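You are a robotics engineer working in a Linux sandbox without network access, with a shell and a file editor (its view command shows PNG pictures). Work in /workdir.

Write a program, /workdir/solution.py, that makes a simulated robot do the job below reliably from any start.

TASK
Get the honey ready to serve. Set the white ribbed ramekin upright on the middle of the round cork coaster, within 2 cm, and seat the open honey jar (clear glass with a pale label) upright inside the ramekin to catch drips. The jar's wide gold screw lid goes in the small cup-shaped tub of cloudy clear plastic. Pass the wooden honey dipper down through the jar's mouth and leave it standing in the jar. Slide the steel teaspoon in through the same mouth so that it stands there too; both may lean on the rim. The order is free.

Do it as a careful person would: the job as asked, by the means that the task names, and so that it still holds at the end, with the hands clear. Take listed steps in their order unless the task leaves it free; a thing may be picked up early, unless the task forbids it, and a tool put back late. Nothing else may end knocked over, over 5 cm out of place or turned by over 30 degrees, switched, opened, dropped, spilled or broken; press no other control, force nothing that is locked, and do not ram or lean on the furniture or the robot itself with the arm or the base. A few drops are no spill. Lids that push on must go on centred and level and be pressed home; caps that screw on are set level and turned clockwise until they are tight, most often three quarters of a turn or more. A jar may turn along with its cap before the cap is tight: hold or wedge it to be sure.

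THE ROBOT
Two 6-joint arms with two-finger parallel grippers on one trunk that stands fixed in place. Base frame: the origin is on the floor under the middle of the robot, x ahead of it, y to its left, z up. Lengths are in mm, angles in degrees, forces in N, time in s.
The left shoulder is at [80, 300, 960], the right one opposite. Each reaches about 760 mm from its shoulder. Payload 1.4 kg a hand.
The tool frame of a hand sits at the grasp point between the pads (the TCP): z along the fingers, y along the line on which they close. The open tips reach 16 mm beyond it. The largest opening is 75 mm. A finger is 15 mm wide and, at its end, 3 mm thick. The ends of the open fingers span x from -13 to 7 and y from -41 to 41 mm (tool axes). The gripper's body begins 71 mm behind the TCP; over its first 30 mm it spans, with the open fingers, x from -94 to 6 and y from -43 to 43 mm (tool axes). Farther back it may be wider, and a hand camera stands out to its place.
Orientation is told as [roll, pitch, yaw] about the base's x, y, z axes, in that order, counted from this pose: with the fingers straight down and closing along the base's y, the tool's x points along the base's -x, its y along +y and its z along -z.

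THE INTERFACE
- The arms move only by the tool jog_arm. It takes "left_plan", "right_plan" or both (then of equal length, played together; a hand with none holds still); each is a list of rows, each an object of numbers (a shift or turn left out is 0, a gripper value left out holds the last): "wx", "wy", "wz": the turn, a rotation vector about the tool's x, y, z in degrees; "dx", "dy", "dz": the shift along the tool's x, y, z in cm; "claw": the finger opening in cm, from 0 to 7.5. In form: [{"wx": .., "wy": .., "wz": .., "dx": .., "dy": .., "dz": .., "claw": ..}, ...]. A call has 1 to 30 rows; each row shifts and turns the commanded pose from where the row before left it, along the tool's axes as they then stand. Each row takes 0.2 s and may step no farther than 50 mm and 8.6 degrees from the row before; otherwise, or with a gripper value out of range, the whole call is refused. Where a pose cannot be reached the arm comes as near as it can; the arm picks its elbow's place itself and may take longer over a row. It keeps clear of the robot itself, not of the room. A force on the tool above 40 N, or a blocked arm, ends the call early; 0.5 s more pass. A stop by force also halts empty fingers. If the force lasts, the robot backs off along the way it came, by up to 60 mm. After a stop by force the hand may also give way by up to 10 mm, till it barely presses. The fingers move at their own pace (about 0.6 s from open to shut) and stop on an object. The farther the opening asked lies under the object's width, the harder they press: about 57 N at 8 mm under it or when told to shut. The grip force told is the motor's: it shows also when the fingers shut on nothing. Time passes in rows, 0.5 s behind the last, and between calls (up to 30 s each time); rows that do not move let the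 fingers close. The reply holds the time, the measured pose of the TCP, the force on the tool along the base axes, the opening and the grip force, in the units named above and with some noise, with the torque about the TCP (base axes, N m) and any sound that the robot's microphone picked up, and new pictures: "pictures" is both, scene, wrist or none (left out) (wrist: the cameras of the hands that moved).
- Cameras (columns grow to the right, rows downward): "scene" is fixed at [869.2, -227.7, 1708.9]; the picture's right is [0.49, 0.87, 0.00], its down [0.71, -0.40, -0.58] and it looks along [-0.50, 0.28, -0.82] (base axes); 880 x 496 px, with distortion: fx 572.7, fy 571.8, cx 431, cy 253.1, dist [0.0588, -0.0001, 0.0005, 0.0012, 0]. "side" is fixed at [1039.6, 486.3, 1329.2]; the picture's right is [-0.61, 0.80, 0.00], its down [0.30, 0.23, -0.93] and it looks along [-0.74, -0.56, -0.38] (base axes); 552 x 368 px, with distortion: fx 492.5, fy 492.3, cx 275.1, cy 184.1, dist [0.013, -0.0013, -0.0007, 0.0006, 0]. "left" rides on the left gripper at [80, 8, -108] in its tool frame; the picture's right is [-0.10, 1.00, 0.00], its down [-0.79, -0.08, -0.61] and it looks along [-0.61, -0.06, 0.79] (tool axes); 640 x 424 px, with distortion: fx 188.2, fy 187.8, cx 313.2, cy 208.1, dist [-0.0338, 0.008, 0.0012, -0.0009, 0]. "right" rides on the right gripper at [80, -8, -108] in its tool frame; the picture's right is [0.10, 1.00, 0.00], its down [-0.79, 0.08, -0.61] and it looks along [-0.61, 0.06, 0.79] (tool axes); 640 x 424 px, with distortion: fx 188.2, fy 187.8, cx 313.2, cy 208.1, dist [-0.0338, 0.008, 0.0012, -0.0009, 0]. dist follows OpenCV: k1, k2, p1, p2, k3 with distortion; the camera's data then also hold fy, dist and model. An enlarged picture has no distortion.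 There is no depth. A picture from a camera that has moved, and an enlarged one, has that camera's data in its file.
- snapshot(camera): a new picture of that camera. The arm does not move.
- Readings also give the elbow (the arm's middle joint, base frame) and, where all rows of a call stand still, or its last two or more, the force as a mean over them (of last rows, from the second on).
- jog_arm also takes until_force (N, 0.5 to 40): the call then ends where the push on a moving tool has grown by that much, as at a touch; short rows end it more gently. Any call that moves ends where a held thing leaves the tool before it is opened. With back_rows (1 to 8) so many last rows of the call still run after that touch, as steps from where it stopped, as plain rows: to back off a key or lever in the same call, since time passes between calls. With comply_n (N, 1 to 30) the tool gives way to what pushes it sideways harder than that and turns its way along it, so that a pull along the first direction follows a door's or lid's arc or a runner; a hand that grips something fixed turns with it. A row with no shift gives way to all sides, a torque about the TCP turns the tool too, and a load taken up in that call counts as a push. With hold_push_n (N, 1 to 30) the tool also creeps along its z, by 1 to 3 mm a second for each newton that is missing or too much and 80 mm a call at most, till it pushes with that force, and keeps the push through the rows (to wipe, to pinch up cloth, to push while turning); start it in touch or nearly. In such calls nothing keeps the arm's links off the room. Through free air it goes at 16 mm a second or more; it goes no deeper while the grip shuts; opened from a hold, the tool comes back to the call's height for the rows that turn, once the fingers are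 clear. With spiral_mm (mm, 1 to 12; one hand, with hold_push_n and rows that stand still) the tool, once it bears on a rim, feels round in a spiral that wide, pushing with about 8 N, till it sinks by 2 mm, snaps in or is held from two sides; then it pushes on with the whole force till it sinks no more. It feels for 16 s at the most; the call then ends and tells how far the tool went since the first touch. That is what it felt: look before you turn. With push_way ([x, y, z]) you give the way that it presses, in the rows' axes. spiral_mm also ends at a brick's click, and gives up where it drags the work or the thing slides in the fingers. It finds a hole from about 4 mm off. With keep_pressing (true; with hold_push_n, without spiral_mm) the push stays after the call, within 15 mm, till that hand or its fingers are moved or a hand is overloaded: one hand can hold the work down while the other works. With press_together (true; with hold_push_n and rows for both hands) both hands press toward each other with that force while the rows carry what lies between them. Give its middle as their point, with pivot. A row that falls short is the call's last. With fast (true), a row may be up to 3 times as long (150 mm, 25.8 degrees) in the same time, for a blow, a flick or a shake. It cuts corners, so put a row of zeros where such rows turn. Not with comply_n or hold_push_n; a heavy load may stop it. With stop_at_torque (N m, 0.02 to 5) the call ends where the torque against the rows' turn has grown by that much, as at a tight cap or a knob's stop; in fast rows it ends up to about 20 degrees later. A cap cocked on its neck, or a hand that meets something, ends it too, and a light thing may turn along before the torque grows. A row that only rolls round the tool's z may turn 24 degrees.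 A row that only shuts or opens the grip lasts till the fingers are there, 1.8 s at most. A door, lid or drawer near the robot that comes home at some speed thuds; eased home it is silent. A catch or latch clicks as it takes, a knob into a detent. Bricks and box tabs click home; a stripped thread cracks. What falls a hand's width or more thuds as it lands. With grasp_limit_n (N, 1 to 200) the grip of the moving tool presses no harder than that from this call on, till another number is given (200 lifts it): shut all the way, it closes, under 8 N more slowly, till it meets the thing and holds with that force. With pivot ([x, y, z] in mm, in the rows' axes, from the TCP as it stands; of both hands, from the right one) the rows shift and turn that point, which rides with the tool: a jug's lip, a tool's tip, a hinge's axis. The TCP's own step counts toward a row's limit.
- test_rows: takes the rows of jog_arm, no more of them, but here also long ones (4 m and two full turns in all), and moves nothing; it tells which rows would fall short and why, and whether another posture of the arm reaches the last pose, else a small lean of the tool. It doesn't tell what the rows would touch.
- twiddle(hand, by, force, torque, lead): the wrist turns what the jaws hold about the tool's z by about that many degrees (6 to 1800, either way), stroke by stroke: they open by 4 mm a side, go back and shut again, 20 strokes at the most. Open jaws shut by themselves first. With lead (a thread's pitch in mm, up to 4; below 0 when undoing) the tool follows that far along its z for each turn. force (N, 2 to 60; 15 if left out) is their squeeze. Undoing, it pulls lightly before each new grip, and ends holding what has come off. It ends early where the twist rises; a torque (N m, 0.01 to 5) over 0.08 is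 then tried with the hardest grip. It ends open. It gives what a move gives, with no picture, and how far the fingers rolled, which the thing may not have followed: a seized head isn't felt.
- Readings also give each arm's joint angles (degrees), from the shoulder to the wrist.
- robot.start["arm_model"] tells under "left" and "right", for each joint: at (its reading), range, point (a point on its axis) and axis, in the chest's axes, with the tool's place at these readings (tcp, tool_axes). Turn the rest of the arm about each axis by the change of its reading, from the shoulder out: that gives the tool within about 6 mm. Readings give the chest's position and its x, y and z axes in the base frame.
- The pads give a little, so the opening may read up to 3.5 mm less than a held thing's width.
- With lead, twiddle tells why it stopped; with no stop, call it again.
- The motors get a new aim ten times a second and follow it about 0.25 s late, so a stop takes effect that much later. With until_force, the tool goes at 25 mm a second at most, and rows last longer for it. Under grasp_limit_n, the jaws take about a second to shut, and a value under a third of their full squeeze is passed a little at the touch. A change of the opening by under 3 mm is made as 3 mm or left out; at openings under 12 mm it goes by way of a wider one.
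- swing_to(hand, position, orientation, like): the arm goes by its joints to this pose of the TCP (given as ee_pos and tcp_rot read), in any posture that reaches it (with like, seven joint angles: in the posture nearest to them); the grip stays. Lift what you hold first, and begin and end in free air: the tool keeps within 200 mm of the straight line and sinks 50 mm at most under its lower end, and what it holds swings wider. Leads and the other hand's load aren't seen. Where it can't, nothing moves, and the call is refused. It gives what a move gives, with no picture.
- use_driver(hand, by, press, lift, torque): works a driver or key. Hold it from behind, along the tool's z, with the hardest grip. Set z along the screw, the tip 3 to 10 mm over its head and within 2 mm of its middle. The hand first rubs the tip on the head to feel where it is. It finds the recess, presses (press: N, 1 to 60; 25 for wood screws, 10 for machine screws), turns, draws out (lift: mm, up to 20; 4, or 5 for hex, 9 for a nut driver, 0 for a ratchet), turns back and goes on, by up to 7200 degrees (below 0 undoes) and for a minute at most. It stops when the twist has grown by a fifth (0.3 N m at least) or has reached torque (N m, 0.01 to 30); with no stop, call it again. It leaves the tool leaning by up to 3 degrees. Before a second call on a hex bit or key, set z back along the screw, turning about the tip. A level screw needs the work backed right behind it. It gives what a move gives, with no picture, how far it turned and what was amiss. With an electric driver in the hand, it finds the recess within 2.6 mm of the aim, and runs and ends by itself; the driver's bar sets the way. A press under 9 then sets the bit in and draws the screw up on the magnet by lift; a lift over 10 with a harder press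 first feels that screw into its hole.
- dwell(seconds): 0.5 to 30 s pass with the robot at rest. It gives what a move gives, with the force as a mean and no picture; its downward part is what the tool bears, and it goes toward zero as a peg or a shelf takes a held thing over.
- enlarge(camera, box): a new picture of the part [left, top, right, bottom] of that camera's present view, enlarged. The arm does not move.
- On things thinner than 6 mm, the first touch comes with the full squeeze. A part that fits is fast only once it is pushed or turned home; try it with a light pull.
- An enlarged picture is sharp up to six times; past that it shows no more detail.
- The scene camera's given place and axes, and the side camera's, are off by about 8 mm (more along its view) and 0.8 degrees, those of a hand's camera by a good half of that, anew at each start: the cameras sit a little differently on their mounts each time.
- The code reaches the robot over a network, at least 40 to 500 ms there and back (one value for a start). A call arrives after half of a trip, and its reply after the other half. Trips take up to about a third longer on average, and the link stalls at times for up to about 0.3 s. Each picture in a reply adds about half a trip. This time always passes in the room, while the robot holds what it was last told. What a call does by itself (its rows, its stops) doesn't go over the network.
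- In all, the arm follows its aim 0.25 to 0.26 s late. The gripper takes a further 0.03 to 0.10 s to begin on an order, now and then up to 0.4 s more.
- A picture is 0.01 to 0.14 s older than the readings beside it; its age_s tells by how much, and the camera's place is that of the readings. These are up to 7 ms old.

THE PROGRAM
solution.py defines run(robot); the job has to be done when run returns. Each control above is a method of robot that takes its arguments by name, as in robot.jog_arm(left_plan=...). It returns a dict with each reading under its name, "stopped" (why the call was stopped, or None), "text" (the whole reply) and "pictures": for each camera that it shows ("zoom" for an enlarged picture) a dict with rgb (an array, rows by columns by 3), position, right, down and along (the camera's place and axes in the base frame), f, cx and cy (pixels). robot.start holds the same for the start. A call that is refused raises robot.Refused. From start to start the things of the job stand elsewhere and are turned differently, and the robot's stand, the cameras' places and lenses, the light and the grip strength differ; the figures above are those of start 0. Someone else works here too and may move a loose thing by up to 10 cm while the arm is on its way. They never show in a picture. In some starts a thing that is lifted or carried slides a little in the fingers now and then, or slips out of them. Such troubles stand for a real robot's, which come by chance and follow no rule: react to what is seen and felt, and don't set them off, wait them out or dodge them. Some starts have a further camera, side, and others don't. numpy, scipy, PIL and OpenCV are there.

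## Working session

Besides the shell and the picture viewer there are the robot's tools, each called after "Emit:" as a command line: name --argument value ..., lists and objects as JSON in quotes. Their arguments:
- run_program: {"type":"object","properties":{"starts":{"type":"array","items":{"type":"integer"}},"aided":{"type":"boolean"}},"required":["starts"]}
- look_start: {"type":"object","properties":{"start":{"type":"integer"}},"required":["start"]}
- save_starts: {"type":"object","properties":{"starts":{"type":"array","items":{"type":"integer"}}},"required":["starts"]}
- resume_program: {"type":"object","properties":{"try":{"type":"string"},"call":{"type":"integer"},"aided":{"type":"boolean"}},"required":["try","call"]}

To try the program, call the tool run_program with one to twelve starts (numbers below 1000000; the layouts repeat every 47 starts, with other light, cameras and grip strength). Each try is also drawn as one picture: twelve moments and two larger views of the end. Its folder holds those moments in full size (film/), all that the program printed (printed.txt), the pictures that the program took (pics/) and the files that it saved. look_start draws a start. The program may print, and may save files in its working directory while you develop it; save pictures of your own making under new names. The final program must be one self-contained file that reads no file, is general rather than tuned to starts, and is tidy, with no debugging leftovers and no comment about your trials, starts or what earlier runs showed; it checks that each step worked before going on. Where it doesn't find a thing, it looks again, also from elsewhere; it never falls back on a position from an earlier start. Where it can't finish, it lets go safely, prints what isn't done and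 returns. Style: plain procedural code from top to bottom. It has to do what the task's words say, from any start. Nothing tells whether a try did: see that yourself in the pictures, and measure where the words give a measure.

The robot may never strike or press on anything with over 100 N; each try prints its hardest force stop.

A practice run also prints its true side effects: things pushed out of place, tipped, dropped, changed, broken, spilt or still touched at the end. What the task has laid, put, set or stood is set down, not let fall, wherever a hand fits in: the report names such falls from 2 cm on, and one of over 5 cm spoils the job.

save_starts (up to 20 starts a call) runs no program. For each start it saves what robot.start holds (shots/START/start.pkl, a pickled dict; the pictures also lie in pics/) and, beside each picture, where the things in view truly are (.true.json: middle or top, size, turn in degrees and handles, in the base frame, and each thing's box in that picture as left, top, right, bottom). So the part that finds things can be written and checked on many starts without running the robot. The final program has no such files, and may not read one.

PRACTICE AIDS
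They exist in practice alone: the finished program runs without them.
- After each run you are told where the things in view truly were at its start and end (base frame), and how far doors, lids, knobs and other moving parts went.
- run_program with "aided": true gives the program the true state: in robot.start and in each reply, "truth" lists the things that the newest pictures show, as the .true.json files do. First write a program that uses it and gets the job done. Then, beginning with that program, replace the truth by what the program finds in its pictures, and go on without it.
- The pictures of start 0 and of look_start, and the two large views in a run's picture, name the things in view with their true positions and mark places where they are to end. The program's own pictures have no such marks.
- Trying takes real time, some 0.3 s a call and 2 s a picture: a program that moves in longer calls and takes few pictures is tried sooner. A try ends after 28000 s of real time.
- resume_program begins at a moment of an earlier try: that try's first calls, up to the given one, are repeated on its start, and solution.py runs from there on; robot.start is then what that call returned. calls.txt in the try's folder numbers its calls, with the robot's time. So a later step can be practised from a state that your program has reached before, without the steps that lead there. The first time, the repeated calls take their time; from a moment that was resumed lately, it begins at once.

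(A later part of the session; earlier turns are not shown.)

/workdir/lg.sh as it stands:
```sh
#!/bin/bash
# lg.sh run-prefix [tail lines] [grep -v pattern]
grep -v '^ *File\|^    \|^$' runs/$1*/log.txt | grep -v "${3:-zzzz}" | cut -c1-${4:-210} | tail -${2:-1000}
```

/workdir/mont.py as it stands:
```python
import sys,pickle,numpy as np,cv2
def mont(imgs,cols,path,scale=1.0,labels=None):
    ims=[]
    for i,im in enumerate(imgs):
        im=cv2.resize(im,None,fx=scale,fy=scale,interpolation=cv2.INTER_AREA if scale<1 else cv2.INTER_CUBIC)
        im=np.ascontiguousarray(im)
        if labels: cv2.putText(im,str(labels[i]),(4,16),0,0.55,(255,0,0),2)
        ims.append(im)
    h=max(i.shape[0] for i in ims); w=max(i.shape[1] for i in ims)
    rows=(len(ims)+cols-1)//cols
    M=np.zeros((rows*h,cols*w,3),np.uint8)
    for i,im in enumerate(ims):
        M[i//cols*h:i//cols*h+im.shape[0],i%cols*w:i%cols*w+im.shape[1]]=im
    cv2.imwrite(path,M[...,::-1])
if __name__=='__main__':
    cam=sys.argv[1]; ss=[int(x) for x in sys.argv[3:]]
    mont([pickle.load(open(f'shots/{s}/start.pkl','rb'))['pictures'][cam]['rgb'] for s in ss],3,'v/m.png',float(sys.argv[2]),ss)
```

```bash
cd /workdir; ./lg.sh 022_start0 1000 'settle\|steps\|fingers [0-9]\|look_at scene' | sed -n '8,48p'; echo; ./lg.sh 022_start9 1000 'settle\|steps\|look_at scene' | tail -62
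```

```text
[ 23   34] look_round left je [ 0.8 -0.2  0.7  0.4 -3.4  2.9] fs [-1.4 -5.5  3.8] n 7 coa[-8.  -0.9] dip[-6.6 -1. ] lid[-8.1  0.5] ram[-7.  -1.8] jar[-8.4 -0.4] spo[-6.7 -0.4] tub[-7.5 -0.5]
[ 31   50] look_round right je [-0.6  1.3 -0.5  1.4  0.3 -1.7] fs [-3.9  1.2  5.4] n 8 coa[-5.8 -5.4] dip[-4.7 -6.1] lid[-7.6 -2.9] ram[-5.4 -6.1] jar[-6.9 -4.6] spo[-5.4 -3.8] tub[-5.8 -4.1]
[ 40   50] PLAN lid left cost 0.39 tilt 44.0 held [-6.   0.  17.7] stop None
[ 44   61] look_at left lid lid0.65 moved 1.92 err [-5.1 -2.5 -0. ]
[ 54   72]  touch 8 at 0.97 miss [-0.   0.7 -1. ] F [-2.3  2.4  9.6]
[ 56   76]  way_in tip [ 0.  0. 81.] axis [  0.   0. 100.] way [  0.   0. 100.]
[ 63   85]  line_up 4.13 score 0.73 tub0.59 tub0.66 relerr [-0.7  0.3 -0.2] tilt 2.12 0
[ 67   87]  line_up 1.72 score 0.73 tub0.61 tub0.68 relerr [-0.7 -0.5  1.4] tilt 2.4 2
[ 80  100] look_at side tub tub0.26 moved None err [-4.5 -2.9 -0. ]
[ 81  100] search tub scene True ['tub0.53'] [ -69.1 -354.1   -0. ]
[ 83  100] home lid False 0.07 relerr  true rel [  0.   0. -25.] 0
[ 84  100] search lid scene True ['lid0.65'] [-7.3 -4.7 -4. ]
[ 88  100] PLAN lid left cost 1.14 tilt 36.0 held [-6.   0.  18.5] stop [490. 150.]
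[ 92  114] look_at left lid lid0.62 moved 12.3 err [ 3.6 -8.2 -4. ]
[ 95  117] look_at left lid lid0.65 moved 0.83 err [ 2.8 -7.3 -4. ]
[102  126]  touch 6 at 6.61 miss [-2.5  0.5 -6.6] F [ 8.7 -2.8  5.7]
[103  127] PRINT Trying again: the fingers missed the lid.
[112  135] search lid scene True ['lid0.65'] [-7.5 -5.4 -4. ]
[116  135] PLAN lid left cost 1.16 tilt 36.0 held [-6.   0.  18.5] stop [490. 150.]
[120  147] look_at left lid lid0.63 moved 10.14 err [ 1.8 -8.7 -4. ]
[123  149] look_at left lid lid0.64 moved 0.29 err [ 1.3 -8.5 -4. ]
[132  159]  touch 6 at 6.22 miss [-3.   0.9 -6.2] F [ 6.7 -2.7  3.5]
[133  160] PRINT Trying again: the fingers missed the lid.
[143  169] search lid scene True ['lid0.76'] [-5.6 -2.1 -4. ]
[147  169] PLAN lid left cost 1.18 tilt 36.0 held [-6.   0.  18.5] stop [490. 150.]
[151  181] look_at left lid lid0.64 moved 8.81 err [ 2.3 -5.6 -4. ]
[154  183] look_at left lid lid0.65 moved 0.31 err [ 2.1 -5.7 -4. ]
[163  194]  touch 7 at 6.88 miss [-4.1  1.1 -6.9] F [ 8.6 -3.3  5.8]
[164  195] PRINT Trying again: the fingers missed the lid.
[173  203] search lid scene True ['lid0.64'] [-7.1 -5.7 -4. ]
[177  203] PLAN ramekin left cost 10002.51 tilt 45.0 held [  0. -41.  39.] stop [490. 150.]
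[177  203] PLAN lid left cost 1.19 tilt 40.0 held [-6.   0.  18.1] stop [490. 150.]
[181  215] look_at left lid lid0.66 moved 11.54 err [ 4.1 -6.9 -4. ]
[184  218] look_at left lid lid0.64 moved 0.28 err [ 3.5 -6.9 -4. ]
[191  226]  touch 6 at 7.12 miss [-6.1  2.3 -7.1] F [ 7.5 -2.4  4.8]
[192  228] PRINT Trying again: the fingers missed the lid.
[202  236] search lid scene True ['lid0.76'] [-4.9 -2.7 -4. ]
[206  236] PLAN ramekin left cost 10002.51 tilt 45.0 held [  0. -41.  39.] stop [490. 150.]
[206  236] PLAN lid left cost 1.22 tilt 40.0 held [-6.   0.  18.1] stop [490. 150.]
[210  248] look_at left lid lid0.63 moved 10.55 err [ 3.8 -8.3 -4. ]
[213  251] look_at left lid lid0.65 moved 1.49 err [ 2.8 -9.1 -4. ]

[384  453]  in_hand 0.75 change [17.5  1.1 -5.3 -1.6 18.7 -2.3] err [11.3  4.2  2.4] tilt 174.04 87 w 8.0
[389  457]  line_up 9.53 score 0.72 jar0.54 jar0.38 relerr [ 1.8  0.  -0. ] tilt 176.98 88
[394  461]  line_up 4.87 score 0.76 jar0.54 jar0.38 relerr [ 1.  -1.6 -1.8] tilt 176.31 86
[394  461] PRINT Trying again: the left arm cannot reach there.
[406  485]  touch 9 at 0.44 miss [-2.   1.6 -0.4] F [2.5 0.1 8. ]
[408  488]  fingers 26 -> 25.9 0.0
[416  494] look_at side tub tub0.10 moved None err [ 2.2 -2.  -0. ]
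[421  494] search tub scene False ['tub0.19'] 
[423  494] home lid True 0.73 relerr [ 2.   1.5 -1.2] true rel [  0.   0. -24.] 2
[425  494] home ramekin True 0.47 relerr [-0.5  1.2  0. ] true rel [ 6.  1. 26.] 0
[427  494] home jar True 0.51 relerr [-0.1 -0.6 -0. ] true rel [ 0.  4. 33.] 0
[429  494] home dipper True 0.54 relerr [2.8 1.  1.7] true rel [ -6. -10.  20.] 114
[430  494] PLAN spoon left cost 4.67 tilt 20.0 held [ -7.8   0.  -49.1] stop None
[431  506]  fingers 26 -> 25.9 0.2
[434  512] look_at left spoon spo0.83 moved 2.08 err [ 5.  -1.8  0. ]
[443  523]  touch 8 at -0.51 miss [-0.6 -0.   0.5] F [3.2 1.9 6.5]
[444  525]  fingers 0 -> 7.7 40.7
[446  526]  in_hand 0.84 change [-0.8  1.5  2.2 -0.2  0.7  1.8] err [ 5.7 -0.5  1.3] tilt 90.65 4 w 7.7
[446  526]  way_in tip [-16.8  -5.2   4. ] axis [ -0.2 -13.2 -99.1] way [ 13.8   5.5 100. ]
[457  546]  in_hand 0.81 change [ 0.9 -0.8 -1.6 -0.5 -0.7  0.4] err [9.6 8.3 2.4] tilt 172.17 91 w 7.7
[464  551]  line_up 9.33 score 0.73 jar0.51 jar0.39 relerr [1.4 2.  0.8] tilt 169.84 92
[468  555]  line_up 1.55 score 0.78 jar0.52 jar0.39 relerr [ 1.6  1.1 -0.8] tilt 173.01 93
[489  581]  touch 18 at -0.52 miss [-4.5  3.3  0.5] F [ 5.8 -3.   2.3]
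[490  581]  in_hand 0.51 change [16.9 -4.8 -7.   2.3 18.   2.9] err [22.2 -1.9  6.2] tilt 157.2 94 w 7.7
[492  585]  in_hand 0.79 change [-12.4  -0.2  -0.1  -0.5 -16.8  -1.3] err [12.2  7.9  1.2] tilt 173.18 93 w 7.7
[495  587]  line_up 10.58 score 0.72 jar0.52 jar0.38 relerr [ 1.8 -0.6 -1.3] tilt 171.05 92
[499  590]  line_up 3.07 score 0.77 jar0.51 jar0.38 relerr [ 1.5  0.  -1.6] tilt 172.15 93
[502  592]  line_up 3.33 score 0.8 jar0.51 jar0.37 relerr [ 2.4  1.3 -2.8] tilt 171.61 93
[523  618]  touch 18 at 1.41 miss [-4.6  3.6 -1.4] F [-0.8  0.9  0.4]
[524  618]  in_hand 0.52 change [16.9 -4.9 -4.7  2.7 18.   7. ] err [21.3 -2.1  5.9] tilt 156.97 94 w 7.7
[526  622]  in_hand 0.67 change [-6.4 -2.3 -1.   2.8 -5.6 -6.8] err [7.3 9.3 3.3] tilt 163.68 105 w 7.7
[526  622] PRINT Trying again: the left arm cannot reach there.
[537  643]  touch 8 at 0.13 miss [ 0.   0.8 -0.1] F [0.6 1.4 5.6]
[539  645]  fingers 26 -> 25.5 0.0
[547  652] look_at side tub tub0.10 moved None err [ 2.5 -2.3 -0. ]
[552  652] search tub scene False ['tub0.15'] 
[554  652] home lid True 0.73 relerr [ 2.1  1.6 -1.1] true rel [  0.   0. -24.] 2
[556  652] home ramekin True 0.49 relerr [-0.4  0.2 -0. ] true rel [ 6.  2. 26.] 0
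[558  652] home jar True 0.47 relerr [-0.1  0.3  0. ] true rel [-3.  0. 33.] 0
[560  652] home dipper True 0.45 relerr [0.6 1.1 1.2] true rel [  2. -11.  20.] 113
[561  652] PLAN spoon left cost 2.96 tilt 20.0 held [ -7.8   0.  -49.1] stop None
[562  664]  fingers 26 -> 25.5 0.1
[566  671] look_at left spoon spo0.83 moved 2.32 err [ 4.4 -1.6 -0. ]
[577  684]  touch 8 at -0.47 miss [0.3 0.6 0.5] F [4.2 0.6 6.2]
[578  685]  fingers 0 -> 7.3 37.3
[580  687]  in_hand 0.86 change [-0.2  2.3 -0.8 -0.3  0.4  1.5] err [6.  1.7 1.3] tilt 90.61 4 w 7.3
[580  687]  way_in tip [ 19.2 -10.7   4. ] axis [ 16.8  -8.3 -98.2] way [-25.9  16.2 100. ]
[585  701]  in_hand 0.69 change [ 0.1 -1.2 -1.7 -1.  -4.8  2.3] err [9.7 5.1 2.7] tilt 173.89 100 w 7.3
[588  703]  line_up 3.7 score 0.77 jar0.48 jar0.34 relerr [0.8 1.3 0.7] tilt 166.37 104
[591  706]  line_up 4.08 score 0.78 jar0.48 jar0.36 relerr [ 1.8 -1.4 -0.5] tilt 168.3 102
[594  708]  line_up 2.02 score 0.82 jar0.47 jar0.36 relerr [1.7 0.9 1.1] tilt 169.14 101
[615  735]  touch 19 at 1.7 miss [-5.7  2.6 -1.7] F [-1.2  0.5  3.1]
[616  735]  in_hand 0.34 change [ 0. -0.  0.  0.  0.  0.] err [13.  -6.1  0. ] tilt 167.21 92 w 7.3
[618  738]  fingers 26 -> 26.6 0.2
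[626  745] look_at side tub tub0.09 moved None err [ 2.7 -2.6 -0. ]
[631  745] search tub scene False ['tub0.14'] 
[633  745] home lid True 0.73 relerr [ 1.9  1.4 -1.3] true rel [  0.   0. -24.] 2
[635  745] home ramekin True 0.46 relerr [-0.5  0.9 -0. ] true rel [ 7.  0. 26.] 0
[637  745] home jar True 0.45 relerr [ 1. -0.  0.] true rel [-3. -1. 33.] 0
[639  745] home dipper True 0.45 relerr [-3.8  1.  -0.8] true rel [ -4. -11.  22.] 76
[641  745] home spoon True 0.38 relerr [ 0.3 -0.1  1. ] true rel [-13.  10.  24.] 105
[641  745] END real 1289.22 pics 238
```

View /workdir/runs/022_start9/film.png

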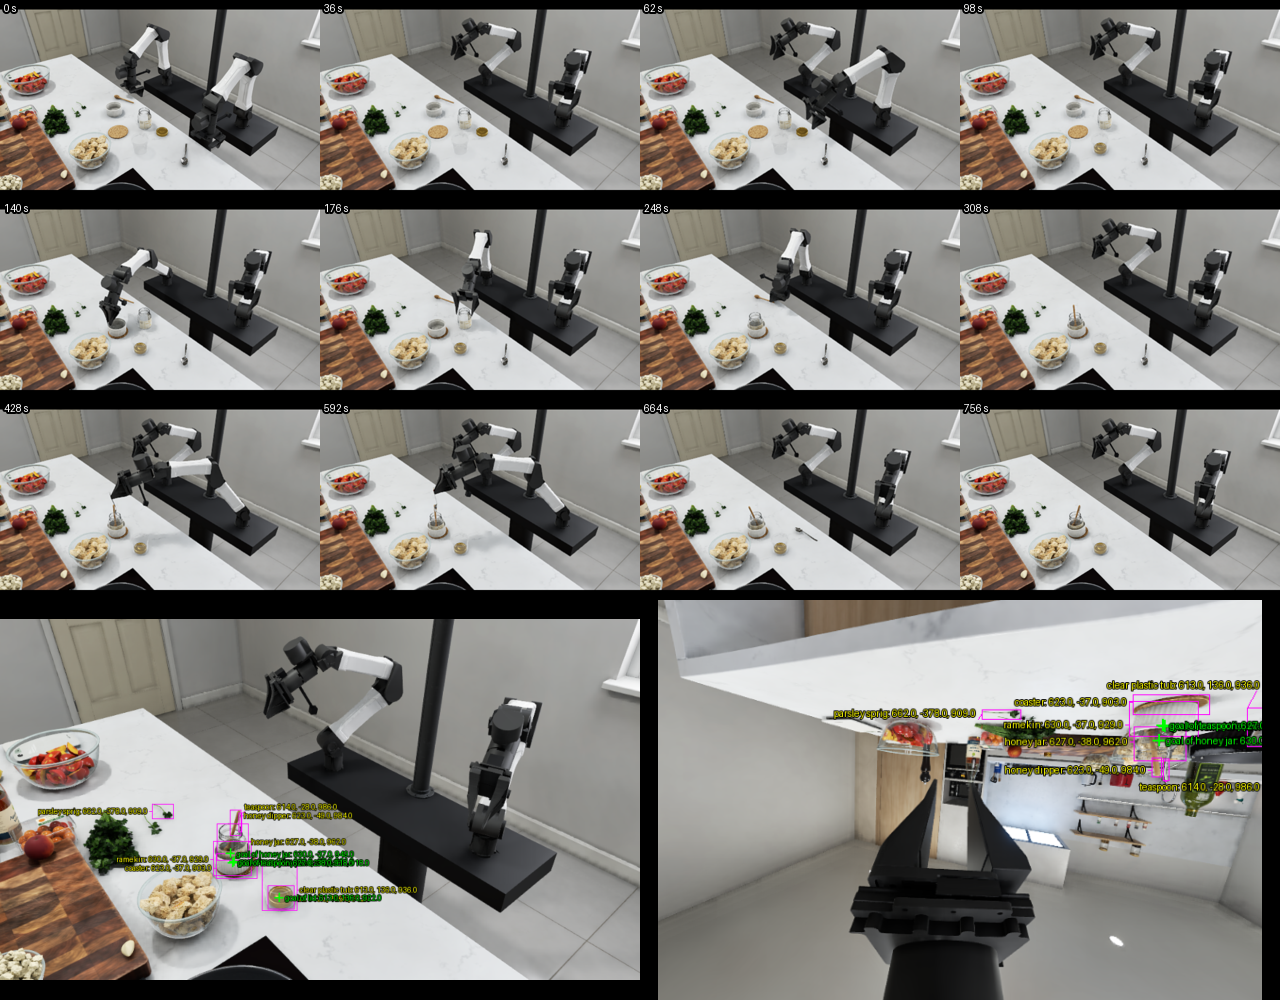

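```bash
cd /workdir && wc -l src/*.py dev.py lib.py && cat mk.sh lg.sh
```

```text
  132 src/a_geometry.py
   70 src/b_shapes.py
  151 src/c_vision.py
   67 src/d_room.py
  132 src/e_motion.py
  128 src/f_seeing.py
  141 src/g_finding.py
  134 src/h_planning.py
  175 src/i_handling.py
   95 src/j_job.py
   87 dev.py
   38 lib.py
 1350 total
#!/bin/bash
cd /workdir; if [ "$1" = final ]; then cat src/*.py > solution.py; else cat src/*.py dev.py > solution.py; fi; python -c "import solution"
#!/bin/bash
# lg.sh run-prefix [tail lines] [grep -v pattern]
grep -v '^ *File\|^    \|^$' runs/$1*/log.txt | grep -v "${3:-zzzz}" | cut -c1-${4:-210} | tail -${2:-1000}
```

```bash
cd /workdir && cat src/a_geometry.py src/b_shapes.py src/c_vision.py
```

```text
"""Serve the honey: ramekin on the coaster, jar in the ramekin, lid in the tub, dipper and spoon in the jar.

Lengths are in mm and angles in degrees. A pose is a 4 x 4 matrix in the base frame; most functions also take
stacks of poses. A thing's own z is its axis: up from the foot of a round thing, toward the head of a utensil.
"""
from types import SimpleNamespace

import cv2
import numpy as np
from scipy.optimize import least_squares
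from scipy.spatial import ConvexHull
from scipy.spatial.transform import Rotation

# ---------------------------------------------------------------- geometry

X, Y, Z = 0, 1, 2
UP = np.array([0.0, 0.0, 1.0])
COUNTER = 900.0
SIDE = {'left': 1, 'right': -1}
UPPER_ARM, FOREARM, WRIST_LINK, ELBOW_BEND = 264.0, 252.3, 73.9, 13.75
WRIST = np.array([-43.3, 0.0, -166.6])  # in the tool frame
JOINT_LOW = np.array([-148.0, -88, 26, -88, -88, -118])
JOINT_HIGH = np.array([148.0, 118, 175, 88, 88, 118])


def shift(x, y=None, z=None):
    """Pose that shifts by a vector, or by three components."""
    v = np.asarray(x, float) if y is None else np.stack(np.broadcast_arrays(x, y, z), -1)
    pose = np.broadcast_to(np.eye(4), v.shape[:-1] + (4, 4)).copy()
    pose[..., :3, 3] = v
    return pose


def spin(axis, angle):
    """Pose that turns about x, y or z."""
    a = np.radians(angle)
    i, j = (axis + 1) % 3, (axis + 2) % 3
    pose = shift(np.zeros(np.shape(a) + (3,)))
    pose[..., i, i] = pose[..., j, j] = np.cos(a)
    pose[..., j, i], pose[..., i, j] = np.sin(a), -np.sin(a)
    return pose


def twist(v):
    """Pose from a shift (three numbers) and a rotation vector (three more)."""
    v = np.asarray(v, float)
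    pose = shift(v[..., :3])
    pose[..., :3, :3] = Rotation.from_rotvec(np.radians(v[..., 3:]).reshape(-1, 3)).as_matrix().reshape(pose[..., :3, :3].shape)
    return pose


def untwist(pose):
    """The six numbers that twist() turns into this pose."""
    turn = Rotation.from_matrix(pose[..., :3, :3].reshape(-1, 3, 3)).as_rotvec(degrees=True)
    return np.concatenate([pose[..., :3, 3], turn.reshape(pose.shape[:-2] + (3,))], -1)


def inverse(pose):
    out = pose.copy()
    out[..., :3, :3] = np.swapaxes(pose[..., :3, :3], -1, -2)
    out[..., :3, 3] = -np.einsum('...ji,...j->...i', pose[..., :3, :3], pose[..., :3, 3])
    return out


def apply(pose, points):
    """Points (n x 3) carried by a pose."""
    return points @ np.swapaxes(pose[..., :3, :3], -1, -2) + pose[..., None, :3, 3]


def length(v):
    return np.linalg.norm(v, axis=-1)


def shoulder(hand):
    return np.array([60.0, 300.0 * SIDE[hand], 960.0])


def links(hand, q):
    """Poses of shoulder, elbow, forearm end, wrist and tool for the joint angles q."""
    q = np.moveaxis(np.asarray(q, float), -1, 0)
    base = shift(shoulder(hand)) @ spin(Z, q[0]) @ shift(20, 0, 0)
    elbow = base @ spin(Y, q[1]) @ shift(0, 0, UPPER_ARM)
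    fore = elbow @ spin(Y, q[2] - ELBOW_BEND) @ shift(0, 0, FOREARM)
    wrist = fore @ spin(Y, q[3] + ELBOW_BEND) @ shift(0, 0, WRIST_LINK)
    return base, elbow, fore, wrist, wrist @ spin(X, -q[4]) @ spin(Z, q[5]) @ shift(-WRIST)


def tool_pose(hand, q):
    return links(hand, q)[-1]


def joint_angles(hand, pose):
    """Base yaw, shoulder, elbow, wrist pitch, wrist yaw and roll for a tool pose (too far: a straight elbow)."""
    x, z = pose[..., :3, X], pose[..., :3, Z]
    w = pose[..., :3, 3] + pose[..., :3, :3] @ WRIST - shoulder(hand)
    yaw = np.arctan2(w[..., 1], w[..., 0])
    c, s = np.cos(yaw), np.sin(yaw)
    sway = np.arcsin(np.clip(z[..., 1] * c - z[..., 0] * s, -1, 1))
    pitch = np.arctan2(z[..., 0] * c + z[..., 1] * s, z[..., 2]) % (2 * np.pi)
    out = length(w[..., :2]) - 20 - WRIST_LINK * np.sin(pitch)
    up = w[..., 2] - WRIST_LINK * np.cos(pitch)
    cosine = (out ** 2 + up ** 2 - UPPER_ARM ** 2 - FOREARM ** 2) / (2 * UPPER_ARM * FOREARM)
    bend = np.arccos(np.clip(cosine, -1, 1))
    lean = np.arctan2(out, up) - np.arctan2(FOREARM * np.sin(bend), UPPER_ARM + FOREARM * np.cos(bend))
    level_x = np.stack([np.cos(pitch) * c, np.cos(pitch) * s, -np.sin(pitch)], -1)
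    roll = np.arctan2((x * np.cross(z, level_x)).sum(-1), (x * level_x).sum(-1))
    q = np.degrees(np.stack([yaw, lean, bend, pitch - lean - bend, sway, roll], -1))
    return q + [0, 0, ELBOW_BEND, -ELBOW_BEND, 0, 0]


def joint_room(q):
    """Degrees left to the nearest joint limit; negative where the pose is out of reach."""
    return np.minimum(q - JOINT_LOW, JOINT_HIGH - q).min(-1)


def read_pose(reply, hand):
    pose = shift(reply[hand + '_ee_pos'])
    pose[:3, :3] = Rotation.from_euler('xyz', reply[hand + '_tcp_rot'], degrees=True).as_matrix()
    return pose @ spin(Y, 180)


def hand_pose(yaw, tilt):
    """Orientation of a hand whose fingers lean from straight down toward the heading yaw, camera below."""
    return spin(Z, yaw) @ spin(Y, 180 - np.asarray(tilt))


def heading(v):
    return np.degrees(np.arctan2(v[..., 1], v[..., 0]))


def angle_between(a, b):
    return np.degrees(np.arctan2(length(np.cross(a, b)), (a * b).sum(-1)))


# ---------------------------------------------------------------- what the things look like

# Round things: walls as (radius, height), and edges that run round as (radius, height, the part that shows).
NEAR, FAR, BOTH = (-90, 90), (90, 270), (-180, 180)
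WALLS = {
    'coaster': [(50, 0), (50, 6)],
    'lid': [(30, 1), (30, 12)],
    'ramekin': [(43, 4), (43, 34), (44.7, 38), (44.7, 43)],
    'jar': [(35, 6), (35, 62), (34, 66), (28.5, 78), (26.7, 84), (26.7, 95)],
    'tub': [(32.8, 3), (37.4, 70)],
    'dipper': [(3.5, -70), (4.5, -63), (4, -30), (3.5, 20), (4.1, 27), (7.6, 34), (10.6, 40), (12, 50), (10.7, 60),
               (7.5, 66), (5.8, 70)],
    'spoon': [(2.9, -70), (4.2, -66), (4, -55), (3.2, -30), (1.9, 0), (1.8, 20), (3.2, 25), (9.5, 30), (13, 37),
              (14.7, 46), (13.1, 55), (9.7, 63), (6.2, 68), (3, 70)],
}
RINGS = {
    'coaster': [(50, 0.3, NEAR), (50, 6, FAR)],
    'lid': [(30, 0.5, NEAR), (29.2, 13.3, FAR), (23.5, 13.5, BOTH)],
    'ramekin': [(42, 1.5, NEAR), (39.2, 45, NEAR), (43.3, 44.8, FAR), (38.3, 44.5, FAR)],
    'jar': [(34.2, 2.5, NEAR), (25, 95.5, BOTH), (27.5, 81.5, NEAR), (26.5, 90, NEAR), (35, 56.5, NEAR)],
    'tub': [(32.5, 0.5, NEAR), (37.6, 71, BOTH), (37.7, 56.5, BOTH)],
}
SPOON_ARCH = [4.2, 4.4, 5.3, 1.3, -4.7, -7.4, -5.8, -4.2, -3, -2.5, -3, -3.7, -4.2, -4.2]  # x at the points of WALLS
UTENSILS = ('dipper', 'spoon')
LOOK = {'coaster': 'warm', 'lid': 'warm', 'ramekin': 'pale', 'jar': 'pale', 'tub': 'pale', 'dipper': 'warm', 'spoon': 'steel'}
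HEIGHT = {'coaster': 6, 'lid': 14, 'ramekin': 46, 'jar': 96, 'tub': 72, 'dipper': 0, 'spoon': 0}
RADIUS = {name: max(r for r, _ in wall) for name, wall in WALLS.items()}
FLOOR = {'coaster': 6, 'ramekin': 8, 'jar': 4, 'tub': 4}  # where a thing inside or on top comes to rest
LYING = {'dipper': shift(0, 0, 8.3) @ spin(Y, 86.7), 'spoon': shift(0, 0, 7) @ spin(Y, 90)}


def on_counter(name, x, y, yaw=0.0):
    """Pose of a thing at rest on the counter."""
    return shift(x, y, COUNTER) @ spin(Z, yaw) @ LYING.get(name, np.eye(4))


def middle(name, pose):
    return pose[..., :3, 3] + pose[..., :3, Z] * HEIGHT[name] / 2


def outline(name, distance):
    """Points on a thing's visible edges and their directions, for an eye that far out along the thing's x."""
    radius, height = np.array(WALLS[name], float).T
    z = np.arange(height[0] + 1.5, height[-1], 3.5)
    points, ways = [], []
    for side in (-1, 1):
        line = []
        for at in (z, z + 0.5):
            r = np.interp(at, height, radius)
            x = np.interp(at, height, SPOON_ARCH) if name == 'spoon' else r * np.minimum(r / distance, 0.9)
            line.append(np.stack([x, side * (r if name == 'spoon' else np.sqrt(r * r - x * x)), at], -1))
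        points.append(line[0])
        ways.append(2 * (line[1] - line[0]))
    for r, at, (first, last) in RINGS.get(name, []):
        a = np.radians(np.arange(first + 5, last, 10))
        points.append(np.stack([r * np.cos(a), r * np.sin(a), at + 0 * a], -1))
        ways.append(np.stack([-np.sin(a), np.cos(a), 0 * a], -1))
    return np.concatenate(points), np.concatenate(ways)


def finger_outline():
    """Points and directions along the open fingers' edges as the hand's own camera sees them."""
    edge = np.array([(-19, 37.5, -0.3), (-15, 37.5, 5), (-4.5, 37.5, 15.7), (6, 37.5, 15.9), (6, 40, 16), (6, 45.2, -11.5), (6, 51.4, -27)])
    along = np.array([0, 3, 10, 17, 20, 30, 35])
    line = np.stack([np.interp(np.arange(36), along, column) for column in edge.T], -1)
    line = np.stack([line, line * [1, -1, 1]])
    ways = (line[:, 1:] - line[:, :-1]).reshape(-1, 3)
    return (line[:, 1:] + line[:, :-1]).reshape(-1, 3) / 2, ways / length(ways)[:, None]


# ---------------------------------------------------------------- matching shapes to pictures

RANDOM = np.random.default_rng(0)


def edge_field(grey):
    """Edge direction (as a doubled angle) times its strength relative to the surroundings."""
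    grey = cv2.GaussianBlur(grey, (0, 0), 1.0)
    gx, gy = cv2.Sobel(grey, cv2.CV_32F, 1, 0), cv2.Sobel(grey, cv2.CV_32F, 0, 1)
    energy = gx * gx + gy * gy + 1e-3
    noise = np.quantile(energy[::3, ::3], 0.3) + 0.3
    weight = 1 / np.sqrt(energy * (cv2.GaussianBlur(energy, (0, 0), 5) + 8 * noise))
    return np.dstack([(gx * gx - gy * gy) * weight, 2 * gx * gy * weight]).astype(np.float32)


def make_view(picture, pose, target):
    """An undistorted picture of the target point from this camera pose, with maps (0 to 1) of what it shows."""
    scale = picture['f'] / length(target - pose[:3, 3])  # pixels for a millimetre
    rgb = picture['rgb'].astype(np.float32)
    some = rgb[::4, ::4].reshape(-1, 3)
    white = np.median(some[some.sum(1) >= np.quantile(some.sum(1), 0.75)], axis=0)
    tint = cv2.GaussianBlur(rgb / (white + 1), (0, 0), 1.0)
    red, green, blue = cv2.split(tint)
    warm = np.clip(np.minimum(red - blue, 3 * (red - green) + 0.15) / (red + 0.15) / 0.2, 0, 1)
    pale = np.clip(1.3 - np.ptp(tint, axis=2) / (tint.max(2) + 0.15) / 0.17, 0, 1)
    wide, narrow = (np.ones((2 * int(mm * scale + 0.5) + 1,) * 2, np.uint8) for mm in (16, 1.5))
    odd = np.maximum(cv2.morphologyEx(np.minimum(green, 1), cv2.MORPH_BLACKHAT, wide) - 0.05,
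                     cv2.morphologyEx(green, cv2.MORPH_GRADIENT, narrow))
    lens = np.array([[picture['f'], 0, picture['cx']], [0, picture['f'], picture['cy']], [0, 0, 1]])
    return {'pose': pose, 'lens': lens, 'scale': scale, 'rgb': rgb, 'edges': {}, 'warm': warm, 'pale': pale,
            'steel': np.clip((odd - 0.06) / 0.1, 0, 1) * np.minimum(2 * pale, 1),
            'bare': np.clip((green - 0.5) / 0.2, 0, 1) * pale, 'clear': np.ones_like(green)}


def pixels(view, poses, points):
    """Where points, given in the frames of these poses, lie in the picture."""
    camera = (view['lens'] @ (inverse(view['pose']) @ poses)[..., :3, :]).astype(np.float32)
    p = camera[..., :3] @ np.asarray(points, np.float32).T + camera[..., 3:]
    depth = np.maximum(p[..., 2, :], 1)
    return p[..., 0, :] / depth, p[..., 1, :] / depth


def sample(image, u, v):
    rows = (-1, max(u.shape))
    return cv2.remap(image, u.reshape(rows), v.reshape(rows), cv2.INTER_LINEAR).reshape(u.shape + image.shape[2:])


def share(view, kind, poses, points):
    """Mean of one of the view's maps over these points."""
    return sample(view[kind], *pixels(view, poses, points)).mean(-1)


def edges(view, warm, blur):
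    """The view's edge field, for warm or for pale things, blurred by that many millimetres."""
    key = (warm, round(2 * blur * view['scale']) / 2)
    if key not in view['edges']:
        if key[1] == 0:
            view['edges'][key] = edge_field(view['rgb'][..., 2] + 0 if warm else view['rgb'].mean(2))
        else:
            view['edges'][key] = cv2.GaussianBlur(edges(view, warm, 0), (0, 0), key[1])
    return view['edges'][key]


def edge_match(view, poses, points, ways, field):
    """Mean strength of the picture's edges along the given ones, as far as these are not hidden."""
    u, v = pixels(view, poses, points)
    du, dv = pixels(view, poses, points + ways)
    du, dv = du - u, dv - v
    found, seen = sample(field, u, v), sample(view['clear'], u, v)
    along = (found[..., 0] * (dv * dv - du * du) - found[..., 1] * 2 * du * dv) / (du * du + dv * dv + 1e-6)
    return (np.tanh(1.5 * along) * seen).sum(-1) / np.maximum(seen.sum(-1), 0.6 * len(points))


def match(view, name, poses, blur=0.5):
    """How well the picture shows the thing at each of the poses (0 to 1); blur makes near misses count."""
    eye = np.einsum('...ji,...j->...i', poses[..., :3, :3], view['pose'][:3, 3] - poses[..., :3, 3])
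    if name != 'spoon':
        poses = poses @ spin(Z, heading(eye))
    points, ways = outline(name, np.mean(length(eye[..., :2])))
    centre = np.array([0, 0, HEIGHT[name] / 2])
    inside = pixels(view, poses, (points - centre) * [1, 0.55, 0.93] + centre)
    seen = sample(view['clear'], *inside)
    colour = (sample(view[LOOK[name]], *inside) * seen).sum(-1) / (seen.sum(-1) + 1e-6)
    return colour * edge_match(view, poses, points, ways, edges(view, LOOK[name] == 'warm', blur))


def suits(view, name, poses):
    """From 0 to 1: a lying utensil stands out from bare counter all round it; the counter shows through the tub."""
    if name == 'tub':
        return share(view, 'bare', poses, [[x, y, z] for x in (-20, 20) for y in (-20, 20) for z in (5, 35)])
    if name not in UTENSILS:
        return 1
    beside = [[3, side * y, z] for y, z in ((14, -62), (14, -48), (14, -25), (14, 0), (25, 46)) for side in (-1, 1)]
    beside += [[3, 0, -82], [-3, 0, 83]]
    around = share(view, 'bare', poses, beside) * (1 - 0.7 * share(view, LOOK[name], poses, beside))
    handle = share(view, LOOK[name], poses, [[3, 0, -64], [3, 0, -48], [1, 0, -30], [-2, 0, -12], [-4, 0, 8]])
    head = np.minimum(*(share(view, LOOK[name], poses, [[-2, y, z] for z in (41, 48, 55)]) for y in (-7, 7)))
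    return np.minimum(around / 0.8, 1) * handle * np.minimum(head / 0.8, 1)


def climb(score, spread, rounds=8, starts=1):
    """The numbers, of about the sizes in spread, that score best; sought by sampling ever closer round the best."""
    count, found = 20 * max(np.count_nonzero(spread > 0.01), 3) ** 2, []
    for _ in range(starts):
        best, shape = np.zeros(len(spread)), np.eye(len(spread))
        for blur in np.geomspace(2.0, 0.5, rounds):
            tries = best + RANDOM.standard_normal((count, len(spread))) @ shape.T
            top = tries[np.argsort(-score(tries * spread, blur))[:24]]
            steps = top - (best + top.mean(0)) / 2
            shape = np.linalg.cholesky(0.8 * steps.T @ steps / len(top) + 0.2 * shape @ shape.T)
            best = top[:8].mean(0)
        found.append(best * spread)
    return found[score(np.array(found), 0.5).argmax()]


def refine(views, name, pose, spread, rounds=8, starts=1, loyalty=0.0, about=None):
    """The pose near this one that fits the views best, and its score. Spread: mm and degrees along the axes of about."""
    about, spread = shift(middle(name, pose)) if about is None else about, np.array(spread) + 1e-6

    def moved(v):
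        return about @ twist(v) @ inverse(about) @ pose

    def score(v, blur):
        return sum(match(view, name, moved(v), blur) for view in views) - loyalty * length(v / spread) ** 2

    best = moved(climb(score, spread, rounds, starts))
    return best, max(match(view, name, best) for view in views)


def likely_places(view, name, low, high, count, rise=0.0):
    """The best distinct (pose, score) for a thing at rest between two corners, that high above the counter."""
    x, y = (a.ravel() for a in np.meshgrid(np.arange(low[0], high[0], 4.0), np.arange(low[1], high[1], 4.0)))
    poses = shift(UP * rise) @ on_counter(name, x, y)
    if name in UTENSILS:
        around = [[0, 20 * np.cos(a), 20 * np.sin(a)] for a in np.arange(8) * np.pi / 4]
        thin = share(view, LOOK[name], poses, [[-3, 0, 0]]) * share(view, 'bare', poses, around)
        keep = np.argsort(-thin)[:np.clip(len(x) // 10, 100, 1000)]
        poses = on_counter(name, x[keep], y[keep], np.arange(0, 360, 4.0)[:, None])
        fit = np.concatenate([suits(view, name, part) for part in np.array_split(poses, 15)])
        poses = poses.reshape(-1, 4, 4)[np.argsort(-fit.ravel())[:3000]]
    parts = np.array_split(poses, len(poses) // 3000 + 1)
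    score = np.concatenate([match(view, name, part, 1.8) * suits(view, name, part) for part in parts])
    places = []
    for _ in range(count):
        pose = poses[score.argmax()]
        score[(length(poses[:, :3, 3] - pose[:3, 3]) < 25) & (poses[:, :3, Z] @ pose[:3, Z] > 0.9)] = -1
        pose, fit = refine([view], name, pose, [2, 2, 0, 0, 0, 2 * (name in UTENSILS)], 6)
        places.append((pose, fit * suits(view, name, pose)))
    return sorted(places, key=lambda place: -place[1])
```

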